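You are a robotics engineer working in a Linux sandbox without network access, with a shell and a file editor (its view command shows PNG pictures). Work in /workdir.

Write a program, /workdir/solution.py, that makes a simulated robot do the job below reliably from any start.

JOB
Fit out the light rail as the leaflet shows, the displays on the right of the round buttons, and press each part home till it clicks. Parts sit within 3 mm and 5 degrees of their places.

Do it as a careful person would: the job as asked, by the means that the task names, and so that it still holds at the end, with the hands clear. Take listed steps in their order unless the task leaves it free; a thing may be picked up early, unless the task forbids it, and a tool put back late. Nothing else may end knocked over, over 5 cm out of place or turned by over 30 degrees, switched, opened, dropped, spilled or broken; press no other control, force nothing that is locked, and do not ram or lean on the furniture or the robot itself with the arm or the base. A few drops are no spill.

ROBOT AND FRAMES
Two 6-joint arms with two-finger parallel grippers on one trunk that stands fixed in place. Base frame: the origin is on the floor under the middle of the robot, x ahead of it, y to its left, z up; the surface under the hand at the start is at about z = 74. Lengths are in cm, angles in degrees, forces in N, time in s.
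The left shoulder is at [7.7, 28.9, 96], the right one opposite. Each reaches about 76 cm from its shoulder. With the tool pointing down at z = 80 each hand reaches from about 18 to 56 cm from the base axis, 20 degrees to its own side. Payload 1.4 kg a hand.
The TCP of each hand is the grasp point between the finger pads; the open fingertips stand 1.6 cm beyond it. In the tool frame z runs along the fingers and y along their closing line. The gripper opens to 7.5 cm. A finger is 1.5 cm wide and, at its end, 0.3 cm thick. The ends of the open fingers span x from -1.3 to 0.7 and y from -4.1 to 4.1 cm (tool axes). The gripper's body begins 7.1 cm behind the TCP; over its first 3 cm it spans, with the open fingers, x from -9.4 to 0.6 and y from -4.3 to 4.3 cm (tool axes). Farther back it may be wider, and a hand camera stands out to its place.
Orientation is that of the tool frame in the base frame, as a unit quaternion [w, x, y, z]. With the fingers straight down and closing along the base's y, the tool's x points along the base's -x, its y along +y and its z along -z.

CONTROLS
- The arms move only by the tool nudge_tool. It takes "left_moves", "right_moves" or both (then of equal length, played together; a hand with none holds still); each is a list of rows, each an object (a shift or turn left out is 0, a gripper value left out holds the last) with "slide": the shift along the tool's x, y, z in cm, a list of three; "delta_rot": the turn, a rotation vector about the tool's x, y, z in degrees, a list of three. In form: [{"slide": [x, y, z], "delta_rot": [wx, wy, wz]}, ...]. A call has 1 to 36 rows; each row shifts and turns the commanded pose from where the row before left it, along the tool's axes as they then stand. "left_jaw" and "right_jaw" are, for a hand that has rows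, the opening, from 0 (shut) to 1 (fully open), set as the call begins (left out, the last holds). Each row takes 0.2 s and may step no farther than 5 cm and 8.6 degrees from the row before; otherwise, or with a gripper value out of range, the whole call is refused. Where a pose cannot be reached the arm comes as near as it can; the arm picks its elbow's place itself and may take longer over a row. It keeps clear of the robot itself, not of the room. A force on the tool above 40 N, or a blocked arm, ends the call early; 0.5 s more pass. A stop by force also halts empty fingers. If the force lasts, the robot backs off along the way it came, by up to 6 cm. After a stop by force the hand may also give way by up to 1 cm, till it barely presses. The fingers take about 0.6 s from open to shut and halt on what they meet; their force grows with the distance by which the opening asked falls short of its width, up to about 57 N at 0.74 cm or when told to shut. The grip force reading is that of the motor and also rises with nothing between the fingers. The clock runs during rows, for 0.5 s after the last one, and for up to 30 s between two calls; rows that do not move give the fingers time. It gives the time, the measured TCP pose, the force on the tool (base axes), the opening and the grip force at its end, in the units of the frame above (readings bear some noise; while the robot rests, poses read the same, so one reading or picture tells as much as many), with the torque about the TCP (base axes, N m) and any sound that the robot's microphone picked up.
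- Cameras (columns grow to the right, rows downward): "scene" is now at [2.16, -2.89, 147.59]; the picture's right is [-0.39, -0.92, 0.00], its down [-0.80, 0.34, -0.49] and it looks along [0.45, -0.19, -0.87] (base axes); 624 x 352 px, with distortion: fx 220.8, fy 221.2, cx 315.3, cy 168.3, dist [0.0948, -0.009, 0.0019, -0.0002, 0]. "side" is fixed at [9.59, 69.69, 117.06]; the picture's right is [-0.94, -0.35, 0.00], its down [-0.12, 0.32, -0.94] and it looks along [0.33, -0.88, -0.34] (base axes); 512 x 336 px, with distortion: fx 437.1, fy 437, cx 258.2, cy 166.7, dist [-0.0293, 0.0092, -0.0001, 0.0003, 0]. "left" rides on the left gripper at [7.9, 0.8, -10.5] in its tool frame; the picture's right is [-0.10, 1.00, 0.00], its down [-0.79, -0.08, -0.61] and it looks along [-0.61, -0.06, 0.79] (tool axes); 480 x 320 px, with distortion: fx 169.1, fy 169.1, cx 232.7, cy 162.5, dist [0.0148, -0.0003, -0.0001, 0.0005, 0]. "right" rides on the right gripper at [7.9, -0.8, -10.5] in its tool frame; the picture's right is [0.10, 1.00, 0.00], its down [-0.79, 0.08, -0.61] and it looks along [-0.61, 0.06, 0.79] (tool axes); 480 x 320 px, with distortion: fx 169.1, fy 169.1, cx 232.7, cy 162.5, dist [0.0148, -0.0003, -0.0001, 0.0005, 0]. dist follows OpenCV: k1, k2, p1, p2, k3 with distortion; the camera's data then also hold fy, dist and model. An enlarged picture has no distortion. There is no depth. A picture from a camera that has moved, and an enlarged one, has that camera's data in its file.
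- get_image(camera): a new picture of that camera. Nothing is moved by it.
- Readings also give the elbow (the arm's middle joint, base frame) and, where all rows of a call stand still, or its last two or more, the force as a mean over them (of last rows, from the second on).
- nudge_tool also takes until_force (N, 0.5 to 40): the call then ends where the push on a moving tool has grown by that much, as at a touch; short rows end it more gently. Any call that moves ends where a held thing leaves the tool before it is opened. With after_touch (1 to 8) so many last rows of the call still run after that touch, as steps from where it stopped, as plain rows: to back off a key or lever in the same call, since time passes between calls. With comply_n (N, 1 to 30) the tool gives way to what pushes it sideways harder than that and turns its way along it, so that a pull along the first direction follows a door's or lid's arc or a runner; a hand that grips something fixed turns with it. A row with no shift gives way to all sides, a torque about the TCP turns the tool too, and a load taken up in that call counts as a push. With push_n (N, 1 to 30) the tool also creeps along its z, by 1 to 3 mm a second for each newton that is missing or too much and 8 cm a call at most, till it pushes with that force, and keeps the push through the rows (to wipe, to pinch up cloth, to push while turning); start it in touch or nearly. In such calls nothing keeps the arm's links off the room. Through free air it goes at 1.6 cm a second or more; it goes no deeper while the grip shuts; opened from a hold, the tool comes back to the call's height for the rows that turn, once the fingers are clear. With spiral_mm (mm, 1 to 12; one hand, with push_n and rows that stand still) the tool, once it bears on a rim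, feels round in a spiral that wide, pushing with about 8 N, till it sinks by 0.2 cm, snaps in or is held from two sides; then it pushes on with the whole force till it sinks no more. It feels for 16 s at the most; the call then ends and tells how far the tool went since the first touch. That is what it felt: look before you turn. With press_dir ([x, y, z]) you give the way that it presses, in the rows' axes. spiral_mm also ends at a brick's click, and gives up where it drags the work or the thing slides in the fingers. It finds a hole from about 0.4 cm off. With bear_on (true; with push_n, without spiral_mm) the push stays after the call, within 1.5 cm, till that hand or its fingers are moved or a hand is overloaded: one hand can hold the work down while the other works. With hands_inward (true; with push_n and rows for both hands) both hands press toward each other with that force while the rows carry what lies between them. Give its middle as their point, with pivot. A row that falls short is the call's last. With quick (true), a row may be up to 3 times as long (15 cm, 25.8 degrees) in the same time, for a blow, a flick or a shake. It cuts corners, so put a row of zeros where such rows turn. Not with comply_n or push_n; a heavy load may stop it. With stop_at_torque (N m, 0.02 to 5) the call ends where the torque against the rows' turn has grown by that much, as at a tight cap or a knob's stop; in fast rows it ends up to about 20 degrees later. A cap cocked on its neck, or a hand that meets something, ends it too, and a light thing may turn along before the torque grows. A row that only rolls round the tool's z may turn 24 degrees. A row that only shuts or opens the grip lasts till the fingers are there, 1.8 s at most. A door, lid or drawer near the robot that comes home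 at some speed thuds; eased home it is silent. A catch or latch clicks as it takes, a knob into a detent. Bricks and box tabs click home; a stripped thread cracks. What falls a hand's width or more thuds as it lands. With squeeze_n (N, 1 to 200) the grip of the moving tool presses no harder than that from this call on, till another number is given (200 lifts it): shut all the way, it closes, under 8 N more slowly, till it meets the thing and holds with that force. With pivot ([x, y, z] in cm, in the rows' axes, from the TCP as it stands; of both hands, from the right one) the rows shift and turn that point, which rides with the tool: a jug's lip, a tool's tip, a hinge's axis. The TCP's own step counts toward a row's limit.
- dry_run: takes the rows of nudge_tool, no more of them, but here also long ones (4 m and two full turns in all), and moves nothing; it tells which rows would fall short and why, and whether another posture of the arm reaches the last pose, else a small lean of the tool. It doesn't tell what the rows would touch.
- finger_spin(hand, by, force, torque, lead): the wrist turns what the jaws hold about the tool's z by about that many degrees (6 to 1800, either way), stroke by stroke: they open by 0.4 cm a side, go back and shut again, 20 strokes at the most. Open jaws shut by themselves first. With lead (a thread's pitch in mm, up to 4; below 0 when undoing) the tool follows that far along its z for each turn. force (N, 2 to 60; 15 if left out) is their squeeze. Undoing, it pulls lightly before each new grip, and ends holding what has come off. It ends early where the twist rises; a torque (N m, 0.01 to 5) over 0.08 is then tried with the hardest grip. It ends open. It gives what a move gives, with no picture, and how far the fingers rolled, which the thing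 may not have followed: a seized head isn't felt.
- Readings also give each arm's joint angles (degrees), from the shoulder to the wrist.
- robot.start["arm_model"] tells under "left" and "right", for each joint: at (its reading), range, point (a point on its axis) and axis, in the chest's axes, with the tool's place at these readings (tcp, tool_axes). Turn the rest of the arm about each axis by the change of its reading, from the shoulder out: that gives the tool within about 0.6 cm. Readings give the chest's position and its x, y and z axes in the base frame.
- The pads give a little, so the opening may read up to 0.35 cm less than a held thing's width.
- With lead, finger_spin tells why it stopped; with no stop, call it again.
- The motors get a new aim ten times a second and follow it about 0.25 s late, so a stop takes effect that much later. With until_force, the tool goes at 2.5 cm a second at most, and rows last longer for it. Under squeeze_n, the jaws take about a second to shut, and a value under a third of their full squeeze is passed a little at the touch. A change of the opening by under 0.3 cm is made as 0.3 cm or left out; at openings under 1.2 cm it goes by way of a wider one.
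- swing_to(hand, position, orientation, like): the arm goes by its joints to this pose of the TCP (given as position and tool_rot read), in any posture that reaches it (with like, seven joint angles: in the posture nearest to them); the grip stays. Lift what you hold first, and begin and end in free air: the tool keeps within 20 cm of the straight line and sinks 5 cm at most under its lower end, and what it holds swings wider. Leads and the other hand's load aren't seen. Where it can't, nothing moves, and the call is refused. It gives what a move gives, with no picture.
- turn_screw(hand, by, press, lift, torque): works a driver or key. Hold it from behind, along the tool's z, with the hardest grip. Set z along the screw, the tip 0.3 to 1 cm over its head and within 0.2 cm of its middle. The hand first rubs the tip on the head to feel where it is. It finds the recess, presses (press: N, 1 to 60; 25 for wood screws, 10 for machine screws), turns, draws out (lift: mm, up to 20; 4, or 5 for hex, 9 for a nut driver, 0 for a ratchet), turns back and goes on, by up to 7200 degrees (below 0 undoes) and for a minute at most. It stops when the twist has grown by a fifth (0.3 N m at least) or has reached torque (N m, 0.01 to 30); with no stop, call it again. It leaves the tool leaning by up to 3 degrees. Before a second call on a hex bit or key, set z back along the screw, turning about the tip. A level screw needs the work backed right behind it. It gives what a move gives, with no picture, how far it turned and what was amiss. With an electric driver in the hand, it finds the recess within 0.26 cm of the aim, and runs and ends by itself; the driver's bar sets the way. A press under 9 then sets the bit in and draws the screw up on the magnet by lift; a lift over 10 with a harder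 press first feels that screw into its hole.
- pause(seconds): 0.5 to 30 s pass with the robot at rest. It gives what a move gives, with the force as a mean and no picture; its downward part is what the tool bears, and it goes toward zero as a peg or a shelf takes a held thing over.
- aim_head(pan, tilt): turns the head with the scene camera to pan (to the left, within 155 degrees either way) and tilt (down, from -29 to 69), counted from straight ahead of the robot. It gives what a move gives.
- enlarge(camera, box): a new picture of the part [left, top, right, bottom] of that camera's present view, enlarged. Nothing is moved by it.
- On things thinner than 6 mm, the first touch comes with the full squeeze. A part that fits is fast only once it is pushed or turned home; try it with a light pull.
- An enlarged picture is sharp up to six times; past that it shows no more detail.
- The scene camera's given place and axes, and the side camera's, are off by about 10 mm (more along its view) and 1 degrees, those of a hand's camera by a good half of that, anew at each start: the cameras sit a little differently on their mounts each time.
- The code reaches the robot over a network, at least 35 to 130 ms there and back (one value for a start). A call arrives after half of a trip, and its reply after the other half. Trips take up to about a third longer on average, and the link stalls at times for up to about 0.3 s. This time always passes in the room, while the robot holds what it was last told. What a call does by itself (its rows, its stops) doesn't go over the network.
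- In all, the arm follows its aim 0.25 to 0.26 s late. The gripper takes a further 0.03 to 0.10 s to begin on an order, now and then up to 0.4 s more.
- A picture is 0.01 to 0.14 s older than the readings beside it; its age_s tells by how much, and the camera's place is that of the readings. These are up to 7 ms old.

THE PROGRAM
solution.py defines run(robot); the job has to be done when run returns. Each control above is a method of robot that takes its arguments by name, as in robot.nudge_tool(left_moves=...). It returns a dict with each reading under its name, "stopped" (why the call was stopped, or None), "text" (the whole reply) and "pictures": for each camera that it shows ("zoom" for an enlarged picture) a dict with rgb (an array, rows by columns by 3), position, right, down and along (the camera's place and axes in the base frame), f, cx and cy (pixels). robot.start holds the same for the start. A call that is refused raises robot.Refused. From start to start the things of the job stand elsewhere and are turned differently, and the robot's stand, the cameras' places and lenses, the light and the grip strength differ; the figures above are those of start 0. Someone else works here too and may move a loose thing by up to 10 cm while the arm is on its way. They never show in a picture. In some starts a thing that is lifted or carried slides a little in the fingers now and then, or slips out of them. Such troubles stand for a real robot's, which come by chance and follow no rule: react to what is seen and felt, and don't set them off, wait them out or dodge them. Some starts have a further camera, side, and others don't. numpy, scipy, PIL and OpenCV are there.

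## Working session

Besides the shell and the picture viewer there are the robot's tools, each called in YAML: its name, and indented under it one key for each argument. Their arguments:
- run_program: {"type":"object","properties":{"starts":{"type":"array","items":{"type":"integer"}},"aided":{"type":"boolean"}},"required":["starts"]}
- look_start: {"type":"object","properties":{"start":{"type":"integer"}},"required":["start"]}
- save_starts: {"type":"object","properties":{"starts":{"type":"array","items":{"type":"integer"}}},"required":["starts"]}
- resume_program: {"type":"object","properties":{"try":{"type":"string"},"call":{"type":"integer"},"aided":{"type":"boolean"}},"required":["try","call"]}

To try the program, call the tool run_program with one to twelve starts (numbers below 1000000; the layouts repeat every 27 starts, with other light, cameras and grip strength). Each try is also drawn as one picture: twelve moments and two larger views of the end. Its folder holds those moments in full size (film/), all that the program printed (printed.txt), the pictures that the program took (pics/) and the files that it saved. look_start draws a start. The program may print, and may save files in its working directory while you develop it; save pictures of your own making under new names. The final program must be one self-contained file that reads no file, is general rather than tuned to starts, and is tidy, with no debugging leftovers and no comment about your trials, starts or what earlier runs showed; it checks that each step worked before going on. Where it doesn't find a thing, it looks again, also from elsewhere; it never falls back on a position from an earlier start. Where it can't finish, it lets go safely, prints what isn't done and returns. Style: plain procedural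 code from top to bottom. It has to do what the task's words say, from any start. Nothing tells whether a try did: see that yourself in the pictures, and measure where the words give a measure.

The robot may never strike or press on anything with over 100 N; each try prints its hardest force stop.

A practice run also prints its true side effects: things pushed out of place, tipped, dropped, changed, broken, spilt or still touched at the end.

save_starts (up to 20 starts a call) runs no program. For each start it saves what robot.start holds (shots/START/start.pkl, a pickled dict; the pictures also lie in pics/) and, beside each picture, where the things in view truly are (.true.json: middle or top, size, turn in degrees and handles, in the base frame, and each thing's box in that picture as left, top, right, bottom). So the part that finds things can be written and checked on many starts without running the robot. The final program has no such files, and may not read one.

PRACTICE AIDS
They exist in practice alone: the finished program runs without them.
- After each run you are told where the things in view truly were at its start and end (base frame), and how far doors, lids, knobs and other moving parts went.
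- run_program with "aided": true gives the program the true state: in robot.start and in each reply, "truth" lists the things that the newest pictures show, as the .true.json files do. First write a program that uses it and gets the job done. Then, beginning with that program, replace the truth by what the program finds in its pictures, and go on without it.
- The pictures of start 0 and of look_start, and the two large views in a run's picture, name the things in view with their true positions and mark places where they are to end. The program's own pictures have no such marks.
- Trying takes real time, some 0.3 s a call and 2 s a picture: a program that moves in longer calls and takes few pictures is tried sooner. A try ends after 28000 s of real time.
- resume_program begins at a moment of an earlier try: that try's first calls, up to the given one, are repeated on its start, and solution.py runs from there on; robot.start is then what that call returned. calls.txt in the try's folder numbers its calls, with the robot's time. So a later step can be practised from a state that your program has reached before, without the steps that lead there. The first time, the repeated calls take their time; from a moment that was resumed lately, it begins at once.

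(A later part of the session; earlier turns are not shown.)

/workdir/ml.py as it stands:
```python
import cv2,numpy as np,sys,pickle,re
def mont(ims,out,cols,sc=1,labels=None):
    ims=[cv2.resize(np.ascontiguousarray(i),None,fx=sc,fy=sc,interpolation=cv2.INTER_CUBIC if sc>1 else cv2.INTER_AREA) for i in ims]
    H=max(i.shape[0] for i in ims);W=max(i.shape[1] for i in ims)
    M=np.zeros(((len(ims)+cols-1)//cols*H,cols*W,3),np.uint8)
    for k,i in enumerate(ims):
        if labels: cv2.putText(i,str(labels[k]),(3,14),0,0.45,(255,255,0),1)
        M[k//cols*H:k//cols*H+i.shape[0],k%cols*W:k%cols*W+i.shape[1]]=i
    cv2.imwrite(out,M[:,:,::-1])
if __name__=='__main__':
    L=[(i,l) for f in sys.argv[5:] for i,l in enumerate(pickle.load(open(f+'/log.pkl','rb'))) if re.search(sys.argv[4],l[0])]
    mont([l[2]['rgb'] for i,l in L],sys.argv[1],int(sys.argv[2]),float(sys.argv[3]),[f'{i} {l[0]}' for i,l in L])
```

View /workdir/v/a.png

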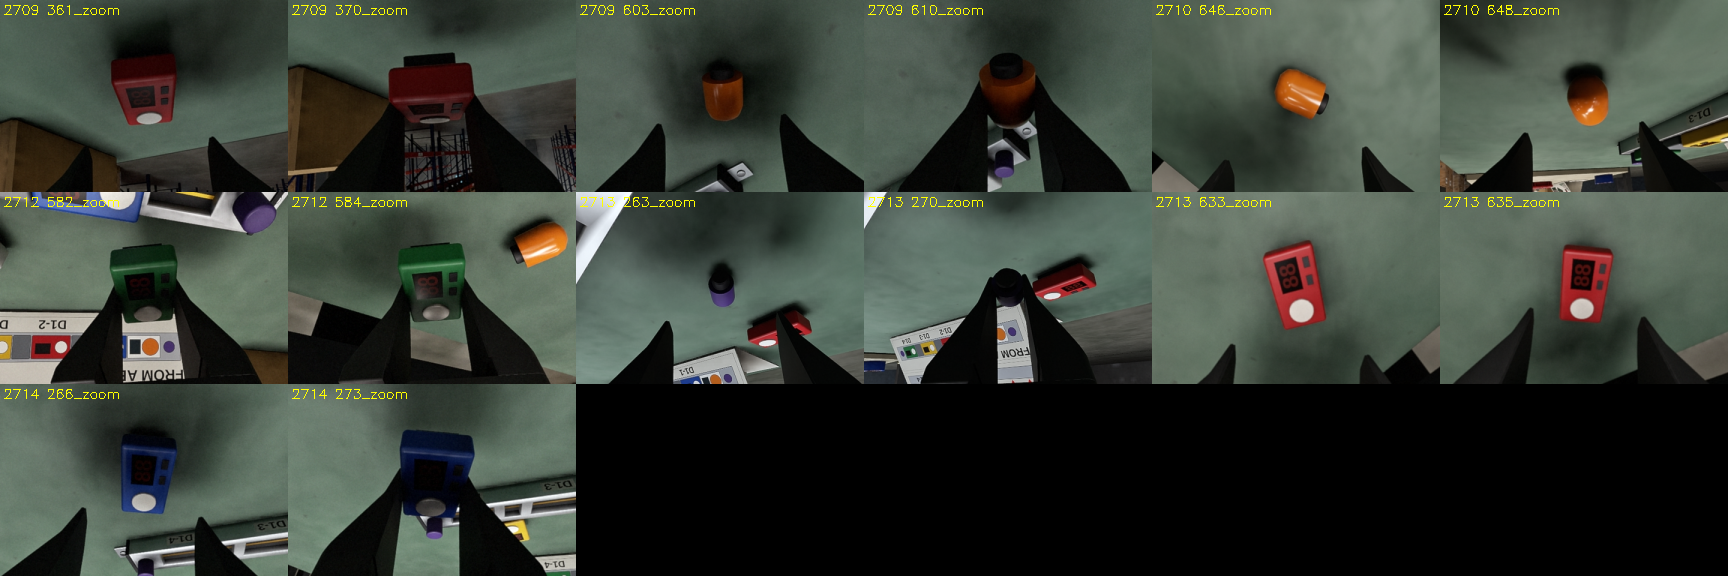

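run_program:
  starts: [2716,2717,2718,2719,2720,2721,2722,2723,2724,2725,2726,2728]

```text
start 2716: the program ran to its end; ended at 1036 s after 641 calls; force stops 0; side effects: none; picture: runs/032_start2716/film.png
truly, at the start (base frame, cm): end terminator middle [53.2, 27.7, 75.0], turned 112.0 degrees; zone controller middle [54.8, -34.8, 75.6], turned 147.0 degrees; light module middle [38.1, -30.1, 75.3], turned 19.0 degrees; blank cover middle [37.6, -48.5, 75.1], turned 87.0 degrees; light module middle [41.2, 25.8, 75.3], turned 119.0 degrees; blank cover middle [35.1, -40.4, 75.1], turned 162.0 degrees; light module middle [54.4, 1.2, 75.3], turned 135.0 degrees; blank cover middle [41.7, -10.0, 75.1], turned -64.0 degrees; light module middle [33.5, -3.1, 75.3], turned -38.0 degrees; end terminator middle [55.4, -6.4, 75.0], turned 92.0 degrees; beacon middle [54.9, -16.1, 75.5], turned 169.0 degrees
truly, at the end (base frame, cm): end terminator middle [48.0, -35.4, 77.1], turned -82.0 degrees; zone controller middle [48.0, 5.8, 77.2], turned -90.0 degrees; light module middle [48.0, -0.7, 76.9], turned -90.0 degrees; blank cover middle [48.0, -5.7, 76.7], turned -90.0 degrees; light module middle [48.0, -10.6, 76.9], turned -90.0 degrees; blank cover middle [48.0, -15.6, 76.7], turned -90.0 degrees; light module middle [48.0, -20.5, 76.9], turned -90.0 degrees; blank cover middle [48.0, -25.5, 76.7], turned -90.0 degrees; light module middle [48.0, -30.5, 76.9], turned -90.0 degrees; end terminator middle [48.0, 10.4, 77.1], turned 69.0 degrees; beacon middle [48.0, 7.0, 80.3], turned 12.0 degrees
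Done: every part has clicked home on the rail.

start 2717: the program ran to its end; ended at 1225 s after 807 calls; force stops 0; side effects: none; picture: runs/032_start2717/film.png
truly, at the start (base frame, cm): end terminator middle [53.9, 27.5, 75.0], turned -9.0 degrees; zone controller middle [64.5, -5.3, 75.6], turned 143.0 degrees; light module middle [63.3, -15.3, 75.3], turned -171.0 degrees; blank cover middle [56.8, -41.7, 75.1], turned 72.0 degrees; light module middle [37.5, 8.9, 75.3], turned 106.0 degrees; blank cover middle [48.4, -21.5, 75.1], turned 7.0 degrees; light module middle [44.1, -10.1, 75.3], turned 91.0 degrees; blank cover middle [67.1, -27.1, 75.1], turned 43.0 degrees; light module middle [73.9, 28.2, 75.3], turned -110.0 degrees; end terminator middle [69.1, 2.8, 75.0], turned -144.0 degrees; beacon middle [46.3, 7.2, 75.5], turned 30.0 degrees
truly, at the end (base frame, cm): end terminator middle [53.0, -35.4, 77.1], turned -127.0 degrees; zone controller middle [53.0, 5.8, 77.2], turned -90.0 degrees; light module middle [53.0, -0.7, 76.9], turned -90.0 degrees; blank cover middle [53.0, -5.7, 76.7], turned 90.0 degrees; light module middle [53.0, -10.6, 76.9], turned -90.0 degrees; blank cover middle [53.0, -25.5, 76.7], turned 89.0 degrees; light module middle [53.0, -20.5, 76.9], turned -91.0 degrees; blank cover middle [53.0, -15.6, 76.7], turned -91.0 degrees; light module middle [53.0, -30.5, 76.9], turned -90.0 degrees; end terminator middle [53.0, 10.4, 77.1], turned 66.0 degrees; beacon middle [53.0, 7.0, 80.3], turned -162.0 degrees
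Done: every part has clicked home on the rail.

start 2718: the program ran to its end; ended at 1042 s after 671 calls; force stops 0; side effects: none; picture: runs/032_start2718/film.png
truly, at the start (base frame, cm): end terminator middle [55.2, -0.6, 75.0], turned 19.0 degrees; zone controller middle [54.2, -24.8, 75.6], turned 12.0 degrees; light module middle [61.0, -61.0, 75.3], turned -71.0 degrees; blank cover middle [53.4, -50.3, 75.1], turned -108.0 degrees; light module middle [56.3, 15.3, 75.3], turned -169.0 degrees; blank cover middle [63.0, -39.1, 75.1], turned -150.0 degrees; light module middle [49.4, -59.4, 75.3], turned 26.0 degrees; blank cover middle [42.6, -9.6, 75.1], turned 6.0 degrees; light module middle [43.5, -24.9, 75.3], turned 86.0 degrees; end terminator middle [59.5, -8.2, 75.0], turned 73.0 degrees; beacon middle [41.0, 7.9, 75.5], turned 87.0 degrees
truly, at the end (base frame, cm): end terminator middle [48.0, -40.4, 77.1], turned -132.0 degrees; zone controller middle [48.0, 0.8, 77.2], turned -90.0 degrees; light module middle [48.0, -5.7, 76.9], turned -90.0 degrees; blank cover middle [48.0, -20.6, 76.7], turned -91.0 degrees; light module middle [48.0, -15.6, 76.9], turned -90.0 degrees; blank cover middle [48.0, -30.5, 76.7], turned 91.0 degrees; light module middle [48.0, -25.5, 76.9], turned -89.0 degrees; blank cover middle [48.0, -10.7, 76.7], turned 90.0 degrees; light module middle [48.0, -35.5, 76.9], turned -90.0 degrees; end terminator middle [48.0, 5.4, 77.1], turned -112.0 degrees; beacon middle [48.0, 2.0, 80.3], turned 81.0 degrees
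Done: every part has clicked home on the rail.

start 2719: the program ran to its end; ended at 1183 s after 771 calls; force stops 0; side effects: none; picture: runs/032_start2719/film.png
truly, at the start (base frame, cm): end terminator middle [43.8, 29.6, 75.0], turned 36.0 degrees; zone controller middle [58.4, -11.5, 75.6], turned -87.0 degrees; light module middle [56.9, -43.7, 75.3], turned -98.0 degrees; blank cover middle [63.7, -41.9, 75.1], turned -39.0 degrees; light module middle [58.9, 13.4, 75.3], turned -72.0 degrees; blank cover middle [47.9, -47.9, 75.1], turned -138.0 degrees; light module middle [64.4, -29.5, 75.3], turned -155.0 degrees; blank cover middle [44.1, -34.5, 75.1], turned -2.0 degrees; light module middle [41.7, -15.1, 75.3], turned 61.0 degrees; end terminator middle [55.9, 20.6, 75.0], turned 180.0 degrees; beacon middle [38.4, 5.0, 75.5], turned -105.0 degrees
truly, at the end (base frame, cm): end terminator middle [48.0, -35.4, 77.1], turned -164.0 degrees; zone controller middle [48.0, 5.8, 77.2], turned -90.0 degrees; light module middle [48.0, -0.7, 76.9], turned -90.0 degrees; blank cover middle [48.0, -15.6, 76.7], turned 89.0 degrees; light module middle [48.0, -10.6, 76.9], turned -90.0 degrees; blank cover middle [48.0, -5.7, 76.7], turned -90.0 degrees; light module middle [48.0, -20.5, 76.9], turned -90.0 degrees; blank cover middle [48.0, -25.5, 76.7], turned -90.0 degrees; light module middle [48.0, -30.5, 76.9], turned -91.0 degrees; end terminator middle [48.0, 10.4, 77.1], turned 73.0 degrees; beacon middle [48.0, 7.0, 80.3], turned -105.0 degrees
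Done: every part has clicked home on the rail.

start 2720: the program ran to its end; ended at 1112 s after 749 calls; force stops 0; side effects: none; picture: runs/032_start2720/film.png
truly, at the start (base frame, cm): end terminator middle [39.4, 32.3, 75.0], turned -51.0 degrees; zone controller middle [41.0, -3.8, 75.6], turned -124.0 degrees; light module middle [33.7, -30.5, 75.3], turned -96.0 degrees; blank cover middle [40.7, -48.5, 75.1], turned 130.0 degrees; light module middle [56.2, 25.2, 75.3], turned 52.0 degrees; blank cover middle [70.6, -33.9, 75.1], turned 100.0 degrees; light module middle [39.2, -21.5, 75.3], turned -142.0 degrees; blank cover middle [52.1, -23.8, 75.1], turned -179.0 degrees; light module middle [61.0, -3.2, 75.3], turned 175.0 degrees; end terminator middle [32.7, 12.7, 75.0], turned -36.0 degrees; beacon middle [52.9, 0.7, 75.5], turned 120.0 degrees
truly, at the end (base frame, cm): end terminator middle [48.0, -30.4, 77.1], turned 76.0 degrees; zone controller middle [48.0, 10.8, 77.2], turned -90.0 degrees; light module middle [48.0, 4.3, 76.9], turned -90.0 degrees; blank cover middle [48.0, -0.7, 76.7], turned 90.0 degrees; light module middle [48.0, -5.6, 76.9], turned -90.0 degrees; blank cover middle [48.0, -20.5, 76.7], turned 90.0 degrees; light module middle [48.0, -15.5, 76.9], turned -89.0 degrees; blank cover middle [48.0, -10.6, 76.7], turned -90.0 degrees; light module middle [48.0, -25.5, 76.9], turned -90.0 degrees; end terminator middle [48.0, 15.4, 77.1], turned 102.0 degrees; beacon middle [48.0, 12.0, 80.3], turned 46.0 degrees
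Done: every part has clicked home on the rail.

start 2721: the program ran to its end; ended at 876 s after 609 calls; force stops 0; side effects: none; picture: runs/032_start2721/film.png
truly, at the start (base frame, cm): end terminator middle [54.9, 23.5, 75.0], turned 6.0 degrees; zone controller middle [39.0, 10.3, 75.6], turned -93.0 degrees; light module middle [62.5, -53.9, 75.3], turned 38.0 degrees; blank cover middle [58.9, -19.3, 75.1], turned 133.0 degrees; light module middle [31.3, 21.4, 75.3], turned -82.0 degrees; blank cover middle [59.1, -39.7, 75.1], turned -130.0 degrees; light module middle [73.7, -36.0, 75.3], turned -6.0 degrees; blank cover middle [52.9, -33.9, 75.1], turned 95.0 degrees; light module middle [39.6, -11.9, 75.3], turned 158.0 degrees; end terminator middle [55.1, 18.2, 75.0], turned 36.0 degrees; beacon middle [52.7, 2.2, 75.5], turned 61.0 degrees
truly, at the end (base frame, cm): end terminator middle [48.0, -35.4, 77.1], turned -133.0 degrees; zone controller middle [48.0, 5.8, 77.2], turned -90.0 degrees; light module middle [48.0, -0.7, 76.9], turned -90.0 degrees; blank cover middle [48.0, -15.6, 76.7], turned 89.0 degrees; light module middle [48.0, -10.6, 76.9], turned -91.0 degrees; blank cover middle [48.0, -25.5, 76.7], turned -90.0 degrees; light module middle [48.0, -20.5, 76.9], turned -90.0 degrees; blank cover middle [48.0, -5.7, 76.7], turned 90.0 degrees; light module middle [48.0, -30.5, 76.9], turned -90.0 degrees; end terminator middle [48.0, 10.4, 77.1], turned 144.0 degrees; beacon middle [48.0, 7.0, 80.3], turned 102.0 degrees
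Done: every part has clicked home on the rail.

start 2722: the program ran to its end; ended at 948 s after 630 calls; force stops 1, the hardest at 44 N; side effects: none; picture: runs/032_start2722/film.png
truly, at the start (base frame, cm): end terminator middle [62.3, 11.0, 75.0], turned -23.0 degrees; zone controller middle [37.2, -15.4, 75.6], turned -164.0 degrees; light module middle [57.8, -43.2, 75.3], turned 11.0 degrees; blank cover middle [23.3, -27.2, 75.1], turned 154.0 degrees; light module middle [38.0, 28.2, 75.3], turned 100.0 degrees; blank cover middle [35.7, -24.9, 75.1], turned -144.0 degrees; light module middle [35.4, -49.8, 75.3], turned -2.0 degrees; blank cover middle [51.1, -36.0, 75.1], turned 159.0 degrees; light module middle [50.3, -26.5, 75.3], turned -46.0 degrees; end terminator middle [49.0, -9.0, 75.0], turned 26.0 degrees; beacon middle [50.4, 22.2, 75.5], turned 111.0 degrees
truly, at the end (base frame, cm): end terminator middle [43.0, -40.4, 77.1], turned -162.0 degrees; zone controller middle [43.0, 0.8, 77.2], turned -89.0 degrees; light module middle [43.0, -5.7, 76.9], turned -89.0 degrees; blank cover middle [43.0, -30.5, 76.7], turned 91.0 degrees; light module middle [43.0, -15.6, 76.9], turned -89.0 degrees; blank cover middle [43.0, -20.6, 76.7], turned -89.0 degrees; light module middle [43.0, -25.5, 76.9], turned -91.0 degrees; blank cover middle [43.0, -10.7, 76.7], turned -90.0 degrees; light module middle [43.0, -35.5, 76.9], turned -91.0 degrees; end terminator middle [43.0, 5.4, 77.1], turned 86.0 degrees; beacon middle [43.0, 2.0, 80.3], turned 76.0 degrees
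Done: every part has clicked home on the rail.

start 2723: the program ran to its end; ended at 868 s after 595 calls; force stops 0; side effects: none; picture: runs/032_start2723/film.png
truly, at the start (base frame, cm): end terminator middle [63.4, -12.8, 75.0], turned 43.0 degrees; zone controller middle [57.1, -21.7, 75.6], turned 120.0 degrees; light module middle [42.0, -37.0, 75.3], turned 68.0 degrees; blank cover middle [48.2, -64.2, 75.1], turned -86.0 degrees; light module middle [58.8, 0.5, 75.3], turned -161.0 degrees; blank cover middle [46.9, -53.1, 75.1], turned 145.0 degrees; light module middle [36.7, -46.3, 75.3], turned 133.0 degrees; blank cover middle [57.0, -29.7, 75.1], turned -74.0 degrees; light module middle [33.4, -26.6, 75.3], turned 136.0 degrees; end terminator middle [65.1, -22.2, 75.0], turned 139.0 degrees; beacon middle [43.2, -2.0, 75.5], turned -124.0 degrees
truly, at the end (base frame, cm): end terminator middle [48.0, 0.4, 77.1], turned 62.0 degrees; zone controller middle [48.0, -4.2, 77.2], turned -90.0 degrees; light module middle [48.0, -10.7, 76.9], turned -90.0 degrees; blank cover middle [48.0, -35.5, 76.7], turned -90.0 degrees; light module middle [48.0, -20.6, 76.9], turned -90.0 degrees; blank cover middle [48.0, -25.6, 76.7], turned 90.0 degrees; light module middle [48.0, -30.5, 76.9], turned -90.0 degrees; blank cover middle [48.0, -15.7, 76.7], turned -90.0 degrees; light module middle [48.0, -40.5, 76.9], turned -90.0 degrees; end terminator middle [48.0, -45.4, 77.1], turned -116.0 degrees; beacon middle [48.0, -3.0, 80.3], turned 126.0 degrees
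Done: every part has clicked home on the rail.

start 2724: the program ran to its end; ended at 901 s after 592 calls; force stops 0; side effects: none; picture: runs/032_start2724/film.png
truly, at the start (base frame, cm): end terminator middle [53.1, 3.5, 75.0], turned -110.0 degrees; zone controller middle [55.9, -9.7, 75.6], turned -68.0 degrees; light module middle [67.0, -51.6, 75.3], turned -47.0 degrees; blank cover middle [58.0, -59.7, 75.1], turned -140.0 degrees; light module middle [36.4, 10.1, 75.3], turned -85.0 degrees; blank cover middle [52.7, -33.4, 75.1], turned 149.0 degrees; light module middle [40.0, -31.4, 75.3], turned -8.0 degrees; blank cover middle [65.9, -22.8, 75.1], turned 54.0 degrees; light module middle [53.2, -19.5, 75.3], turned -73.0 degrees; end terminator middle [53.4, 17.6, 75.0], turned 156.0 degrees; beacon middle [37.9, -11.0, 75.5], turned 153.0 degrees
truly, at the end (base frame, cm): end terminator middle [48.0, 5.4, 77.1], turned 65.0 degrees; zone controller middle [48.0, 0.8, 77.2], turned -90.0 degrees; light module middle [48.0, -5.7, 76.9], turned -90.0 degrees; blank cover middle [48.0, -10.7, 76.7], turned -90.0 degrees; light module middle [48.0, -15.6, 76.9], turned -90.0 degrees; blank cover middle [48.0, -20.6, 76.7], turned 90.0 degrees; light module middle [48.0, -25.5, 76.9], turned -90.0 degrees; blank cover middle [48.0, -30.5, 76.7], turned -90.0 degrees; light module middle [48.0, -35.5, 76.9], turned -91.0 degrees; end terminator middle [48.0, -40.4, 77.1], turned -144.0 degrees; beacon middle [48.0, 2.0, 80.3], turned 73.0 degrees
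Done: every part has clicked home on the rail.

start 2725: the program ran to its end; ended at 1146 s after 762 calls; force stops 2, the hardest at 47 N; side effects: none; picture: runs/032_start2725/film.png
truly, at the start (base frame, cm): end terminator middle [57.1, 6.7, 75.0], turned 3.0 degrees; zone controller middle [57.9, -1.7, 75.6], turned 115.0 degrees; light module middle [60.6, -41.8, 75.3], turned -43.0 degrees; blank cover middle [49.5, -47.0, 75.1], turned 11.0 degrees; light module middle [65.7, 42.8, 75.3], turned -166.0 degrees; blank cover middle [41.3, -22.2, 75.1], turned 4.0 degrees; light module middle [32.4, -7.8, 75.3], turned -21.0 degrees; blank cover middle [55.6, -25.5, 75.1], turned 58.0 degrees; light module middle [42.3, 16.5, 75.3], turned -1.0 degrees; end terminator middle [60.9, 20.5, 75.0], turned -85.0 degrees; beacon middle [39.9, 33.6, 75.5], turned -22.0 degrees
truly, at the end (base frame, cm): end terminator middle [48.0, -25.4, 77.1], turned -49.0 degrees; zone controller middle [48.0, 15.8, 77.2], turned -90.0 degrees; light module middle [48.0, 9.3, 76.9], turned -91.0 degrees; blank cover middle [48.0, -5.6, 76.7], turned 90.0 degrees; light module middle [48.0, -0.6, 76.9], turned -91.0 degrees; blank cover middle [48.0, 4.3, 76.7], turned -90.0 degrees; light module middle [48.0, -10.5, 76.9], turned -91.0 degrees; blank cover middle [48.0, -15.5, 76.7], turned 90.0 degrees; light module middle [48.0, -20.5, 76.9], turned -90.0 degrees; end terminator middle [48.0, 20.4, 77.1], turned 100.0 degrees; beacon middle [48.0, 17.0, 80.3], turned 51.0 degrees
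Done: every part has clicked home on the rail.

start 2726: the program ran to its end; ended at 1109 s after 686 calls; force stops 0; side effects: none; picture: runs/032_start2726/film.png
truly, at the start (base frame, cm): end terminator middle [36.3, 9.7, 75.0], turned -171.0 degrees; zone controller middle [40.4, -0.6, 75.6], turned 83.0 degrees; light module middle [30.9, -21.4, 75.3], turned 143.0 degrees; blank cover middle [32.9, -9.7, 75.1], turned 133.0 degrees; light module middle [56.1, -5.6, 75.3], turned 67.0 degrees; blank cover middle [55.0, -32.6, 75.1], turned -154.0 degrees; light module middle [55.4, 9.2, 75.3], turned 147.0 degrees; blank cover middle [61.0, -40.8, 75.1], turned 57.0 degrees; light module middle [65.0, 24.7, 75.3], turned -82.0 degrees; end terminator middle [36.0, 18.5, 75.0], turned 59.0 degrees; beacon middle [53.8, 27.0, 75.5], turned -96.0 degrees
truly, at the end (base frame, cm): end terminator middle [48.0, -25.4, 77.1], turned -92.0 degrees; zone controller middle [48.0, 15.8, 77.2], turned -90.0 degrees; light module middle [48.0, 9.3, 76.9], turned -90.0 degrees; blank cover middle [48.0, 4.3, 76.7], turned 90.0 degrees; light module middle [48.0, -0.6, 76.9], turned -90.0 degrees; blank cover middle [48.0, -5.6, 76.7], turned -90.0 degrees; light module middle [48.0, -10.5, 76.9], turned -90.0 degrees; blank cover middle [48.0, -15.5, 76.7], turned 90.0 degrees; light module middle [48.0, -20.5, 76.9], turned -90.0 degrees; end terminator middle [48.0, 20.4, 77.1], turned 105.0 degrees; beacon middle [48.0, 17.0, 80.3], turned 110.0 degrees
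Done: every part has clicked home on the rail.

start 2728: the program ran to its end; ended at 1002 s after 607 calls; force stops 0; side effects: none; picture: runs/032_start2728/film.png
truly, at the start (base frame, cm): end terminator middle [54.5, 23.7, 75.0], turned -35.0 degrees; zone controller middle [41.4, 14.6, 75.6], turned 58.0 degrees; light module middle [59.3, -14.9, 75.3], turned -81.0 degrees; blank cover middle [58.1, -24.9, 75.1], turned -113.0 degrees; light module middle [51.1, 38.7, 75.3], turned 25.0 degrees; blank cover middle [54.3, -0.3, 75.1], turned 97.0 degrees; light module middle [41.3, -34.0, 75.3], turned -75.0 degrees; blank cover middle [57.6, -33.8, 75.1], turned 9.0 degrees; light module middle [29.9, 8.6, 75.3], turned -22.0 degrees; end terminator middle [55.9, 50.4, 75.0], turned -88.0 degrees; beacon middle [54.5, 5.8, 75.5], turned -10.0 degrees
truly, at the end (base frame, cm): end terminator middle [48.0, -15.4, 77.1], turned -112.0 degrees; zone controller middle [48.0, 25.8, 77.2], turned -90.0 degrees; light module middle [48.0, 19.3, 76.9], turned -90.0 degrees; blank cover middle [48.0, 4.4, 76.7], turned -89.0 degrees; light module middle [48.0, 9.4, 76.9], turned -90.0 degrees; blank cover middle [48.0, -5.5, 76.7], turned 90.0 degrees; light module middle [48.0, -0.5, 76.9], turned -90.0 degrees; blank cover middle [48.0, 14.3, 76.7], turned 89.0 degrees; light module middle [48.0, -10.5, 76.9], turned -90.0 degrees; end terminator middle [48.0, 30.4, 77.1], turned 119.0 degrees; beacon middle [48.0, 27.0, 80.3], turned 134.0 degrees
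Done: every part has clicked home on the rail.
```

```bash
cd /workdir && python - <<'E'
import glob,cv2
from ml import mont
num=lambda f:int(f.split('/')[-1].split('_')[0])
ds=sorted(glob.glob('runs/032_*'))
ims=[cv2.imread(sorted(glob.glob(d+'/pics/*_scene.png'),key=num)[-1])[15:225,170:470,::-1] for d in ds]
mont(ims,'v/a.png',4,1.4,[d[-4:] for d in ds])
ims=[];lab=[]
for d in ds:
    allp=sorted(glob.glob(d+'/pics/*.png'),key=num)
    for f in [f for f in allp if 'scene' in f][2:-1]:
        p=allp[allp.index(f)-1]
        ims+=[cv2.resize(cv2.imread(p),(300,190))[:,:,::-1],cv2.imread(f)[85:275,160:460,::-1]]; lab+=[d[-4:]+' '+str(num(p)),str(num(f))]
mont(ims,'v/b.png',6,1,lab)
E
cmp solution.py final_031.py && echo same
```

```text
same
```

View /workdir/v/a.png

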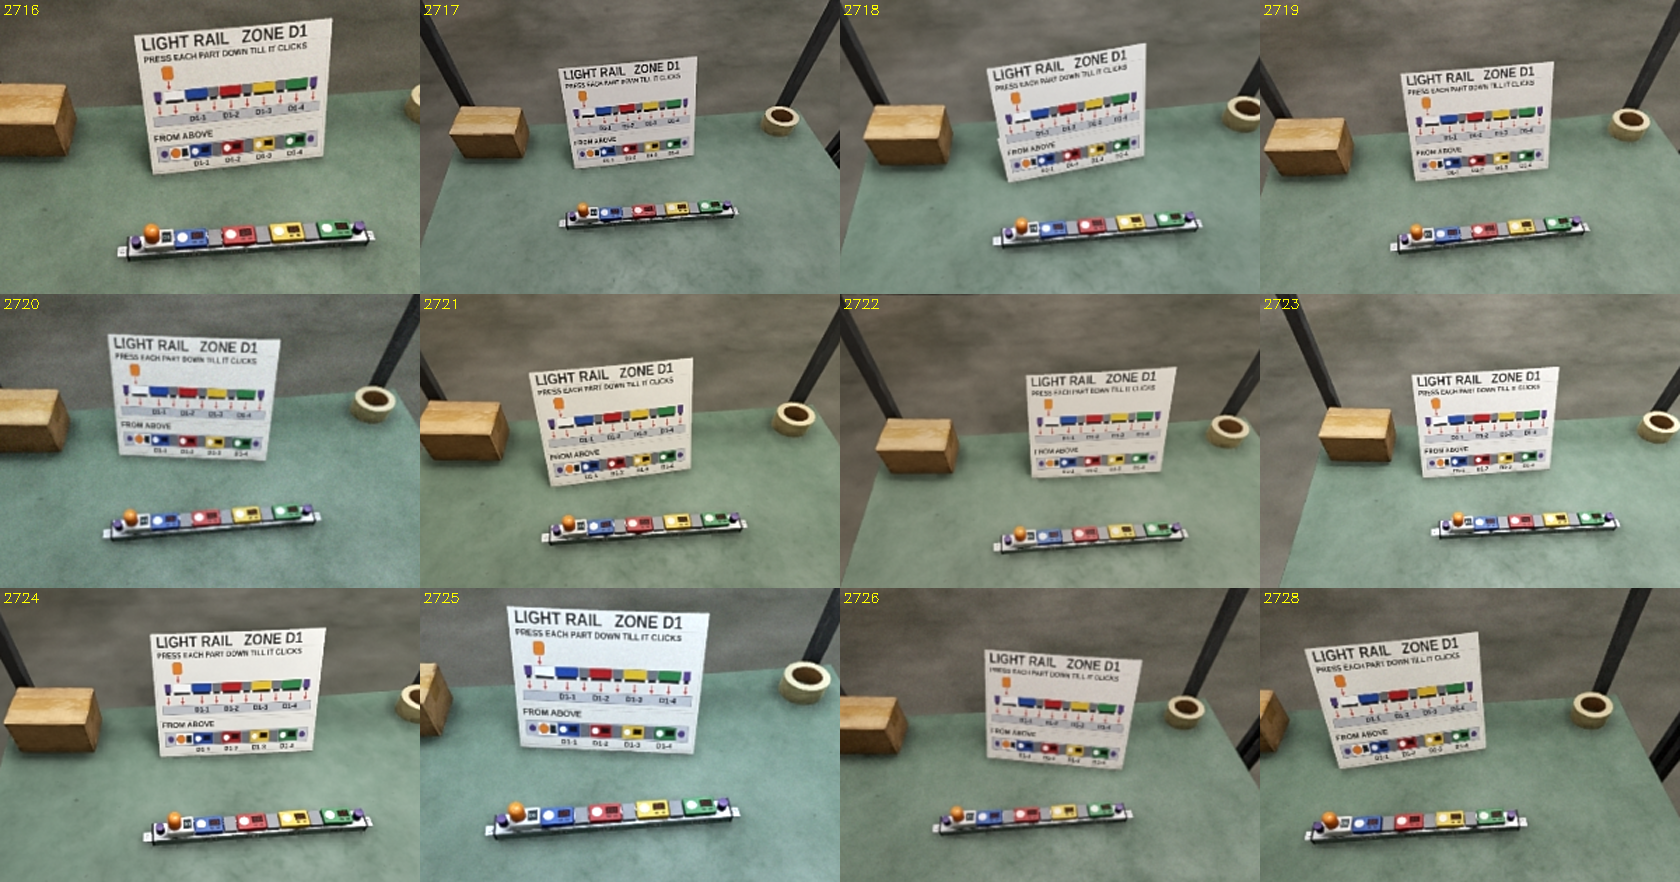

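View /workdir/v/b.png

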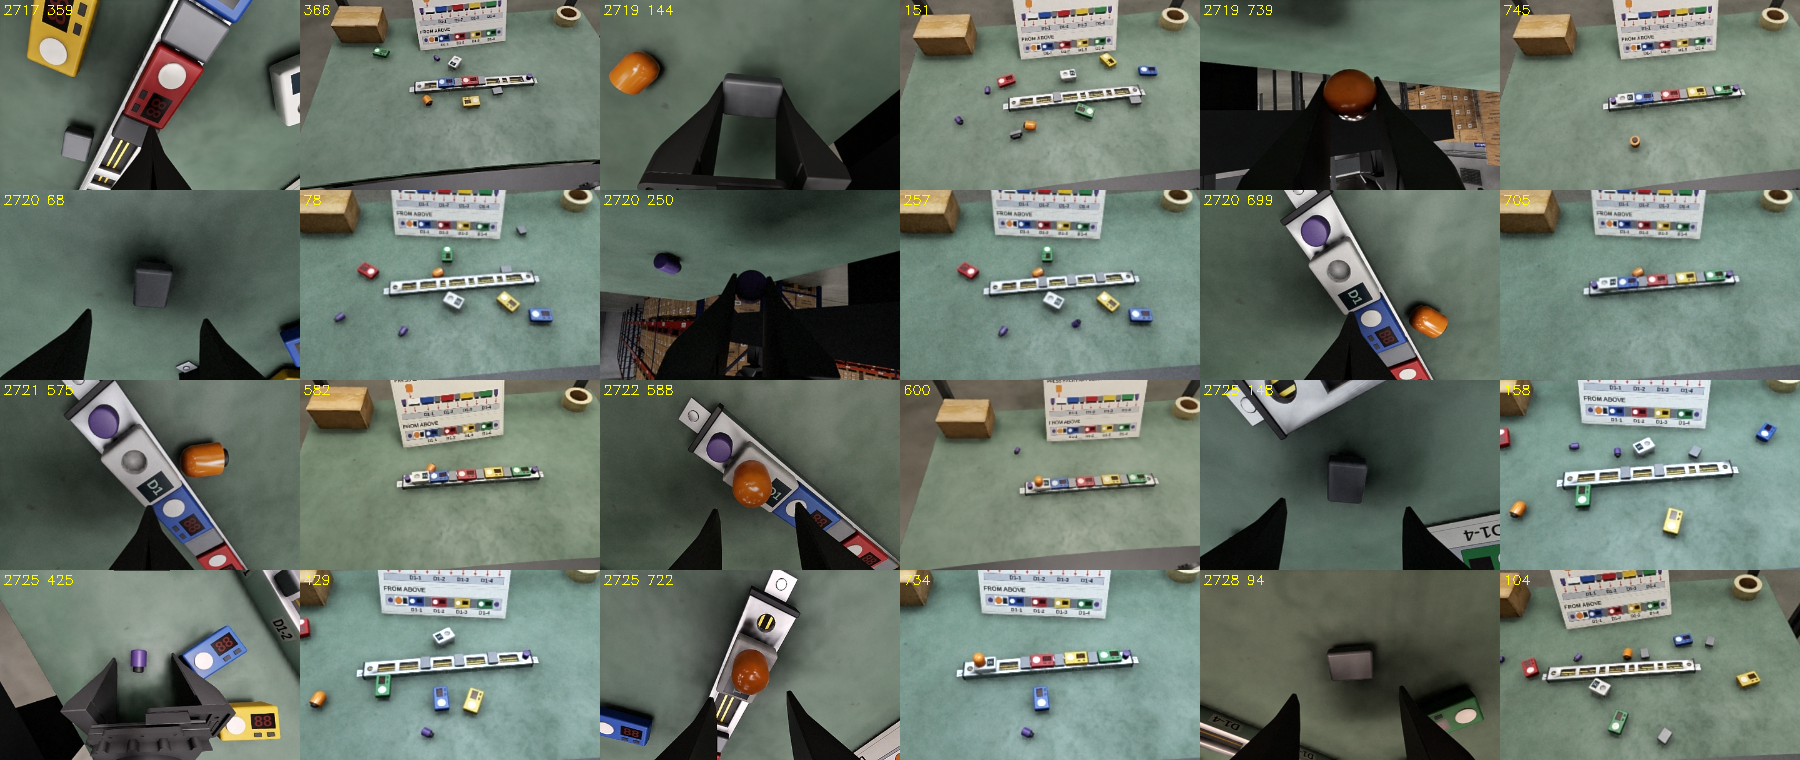

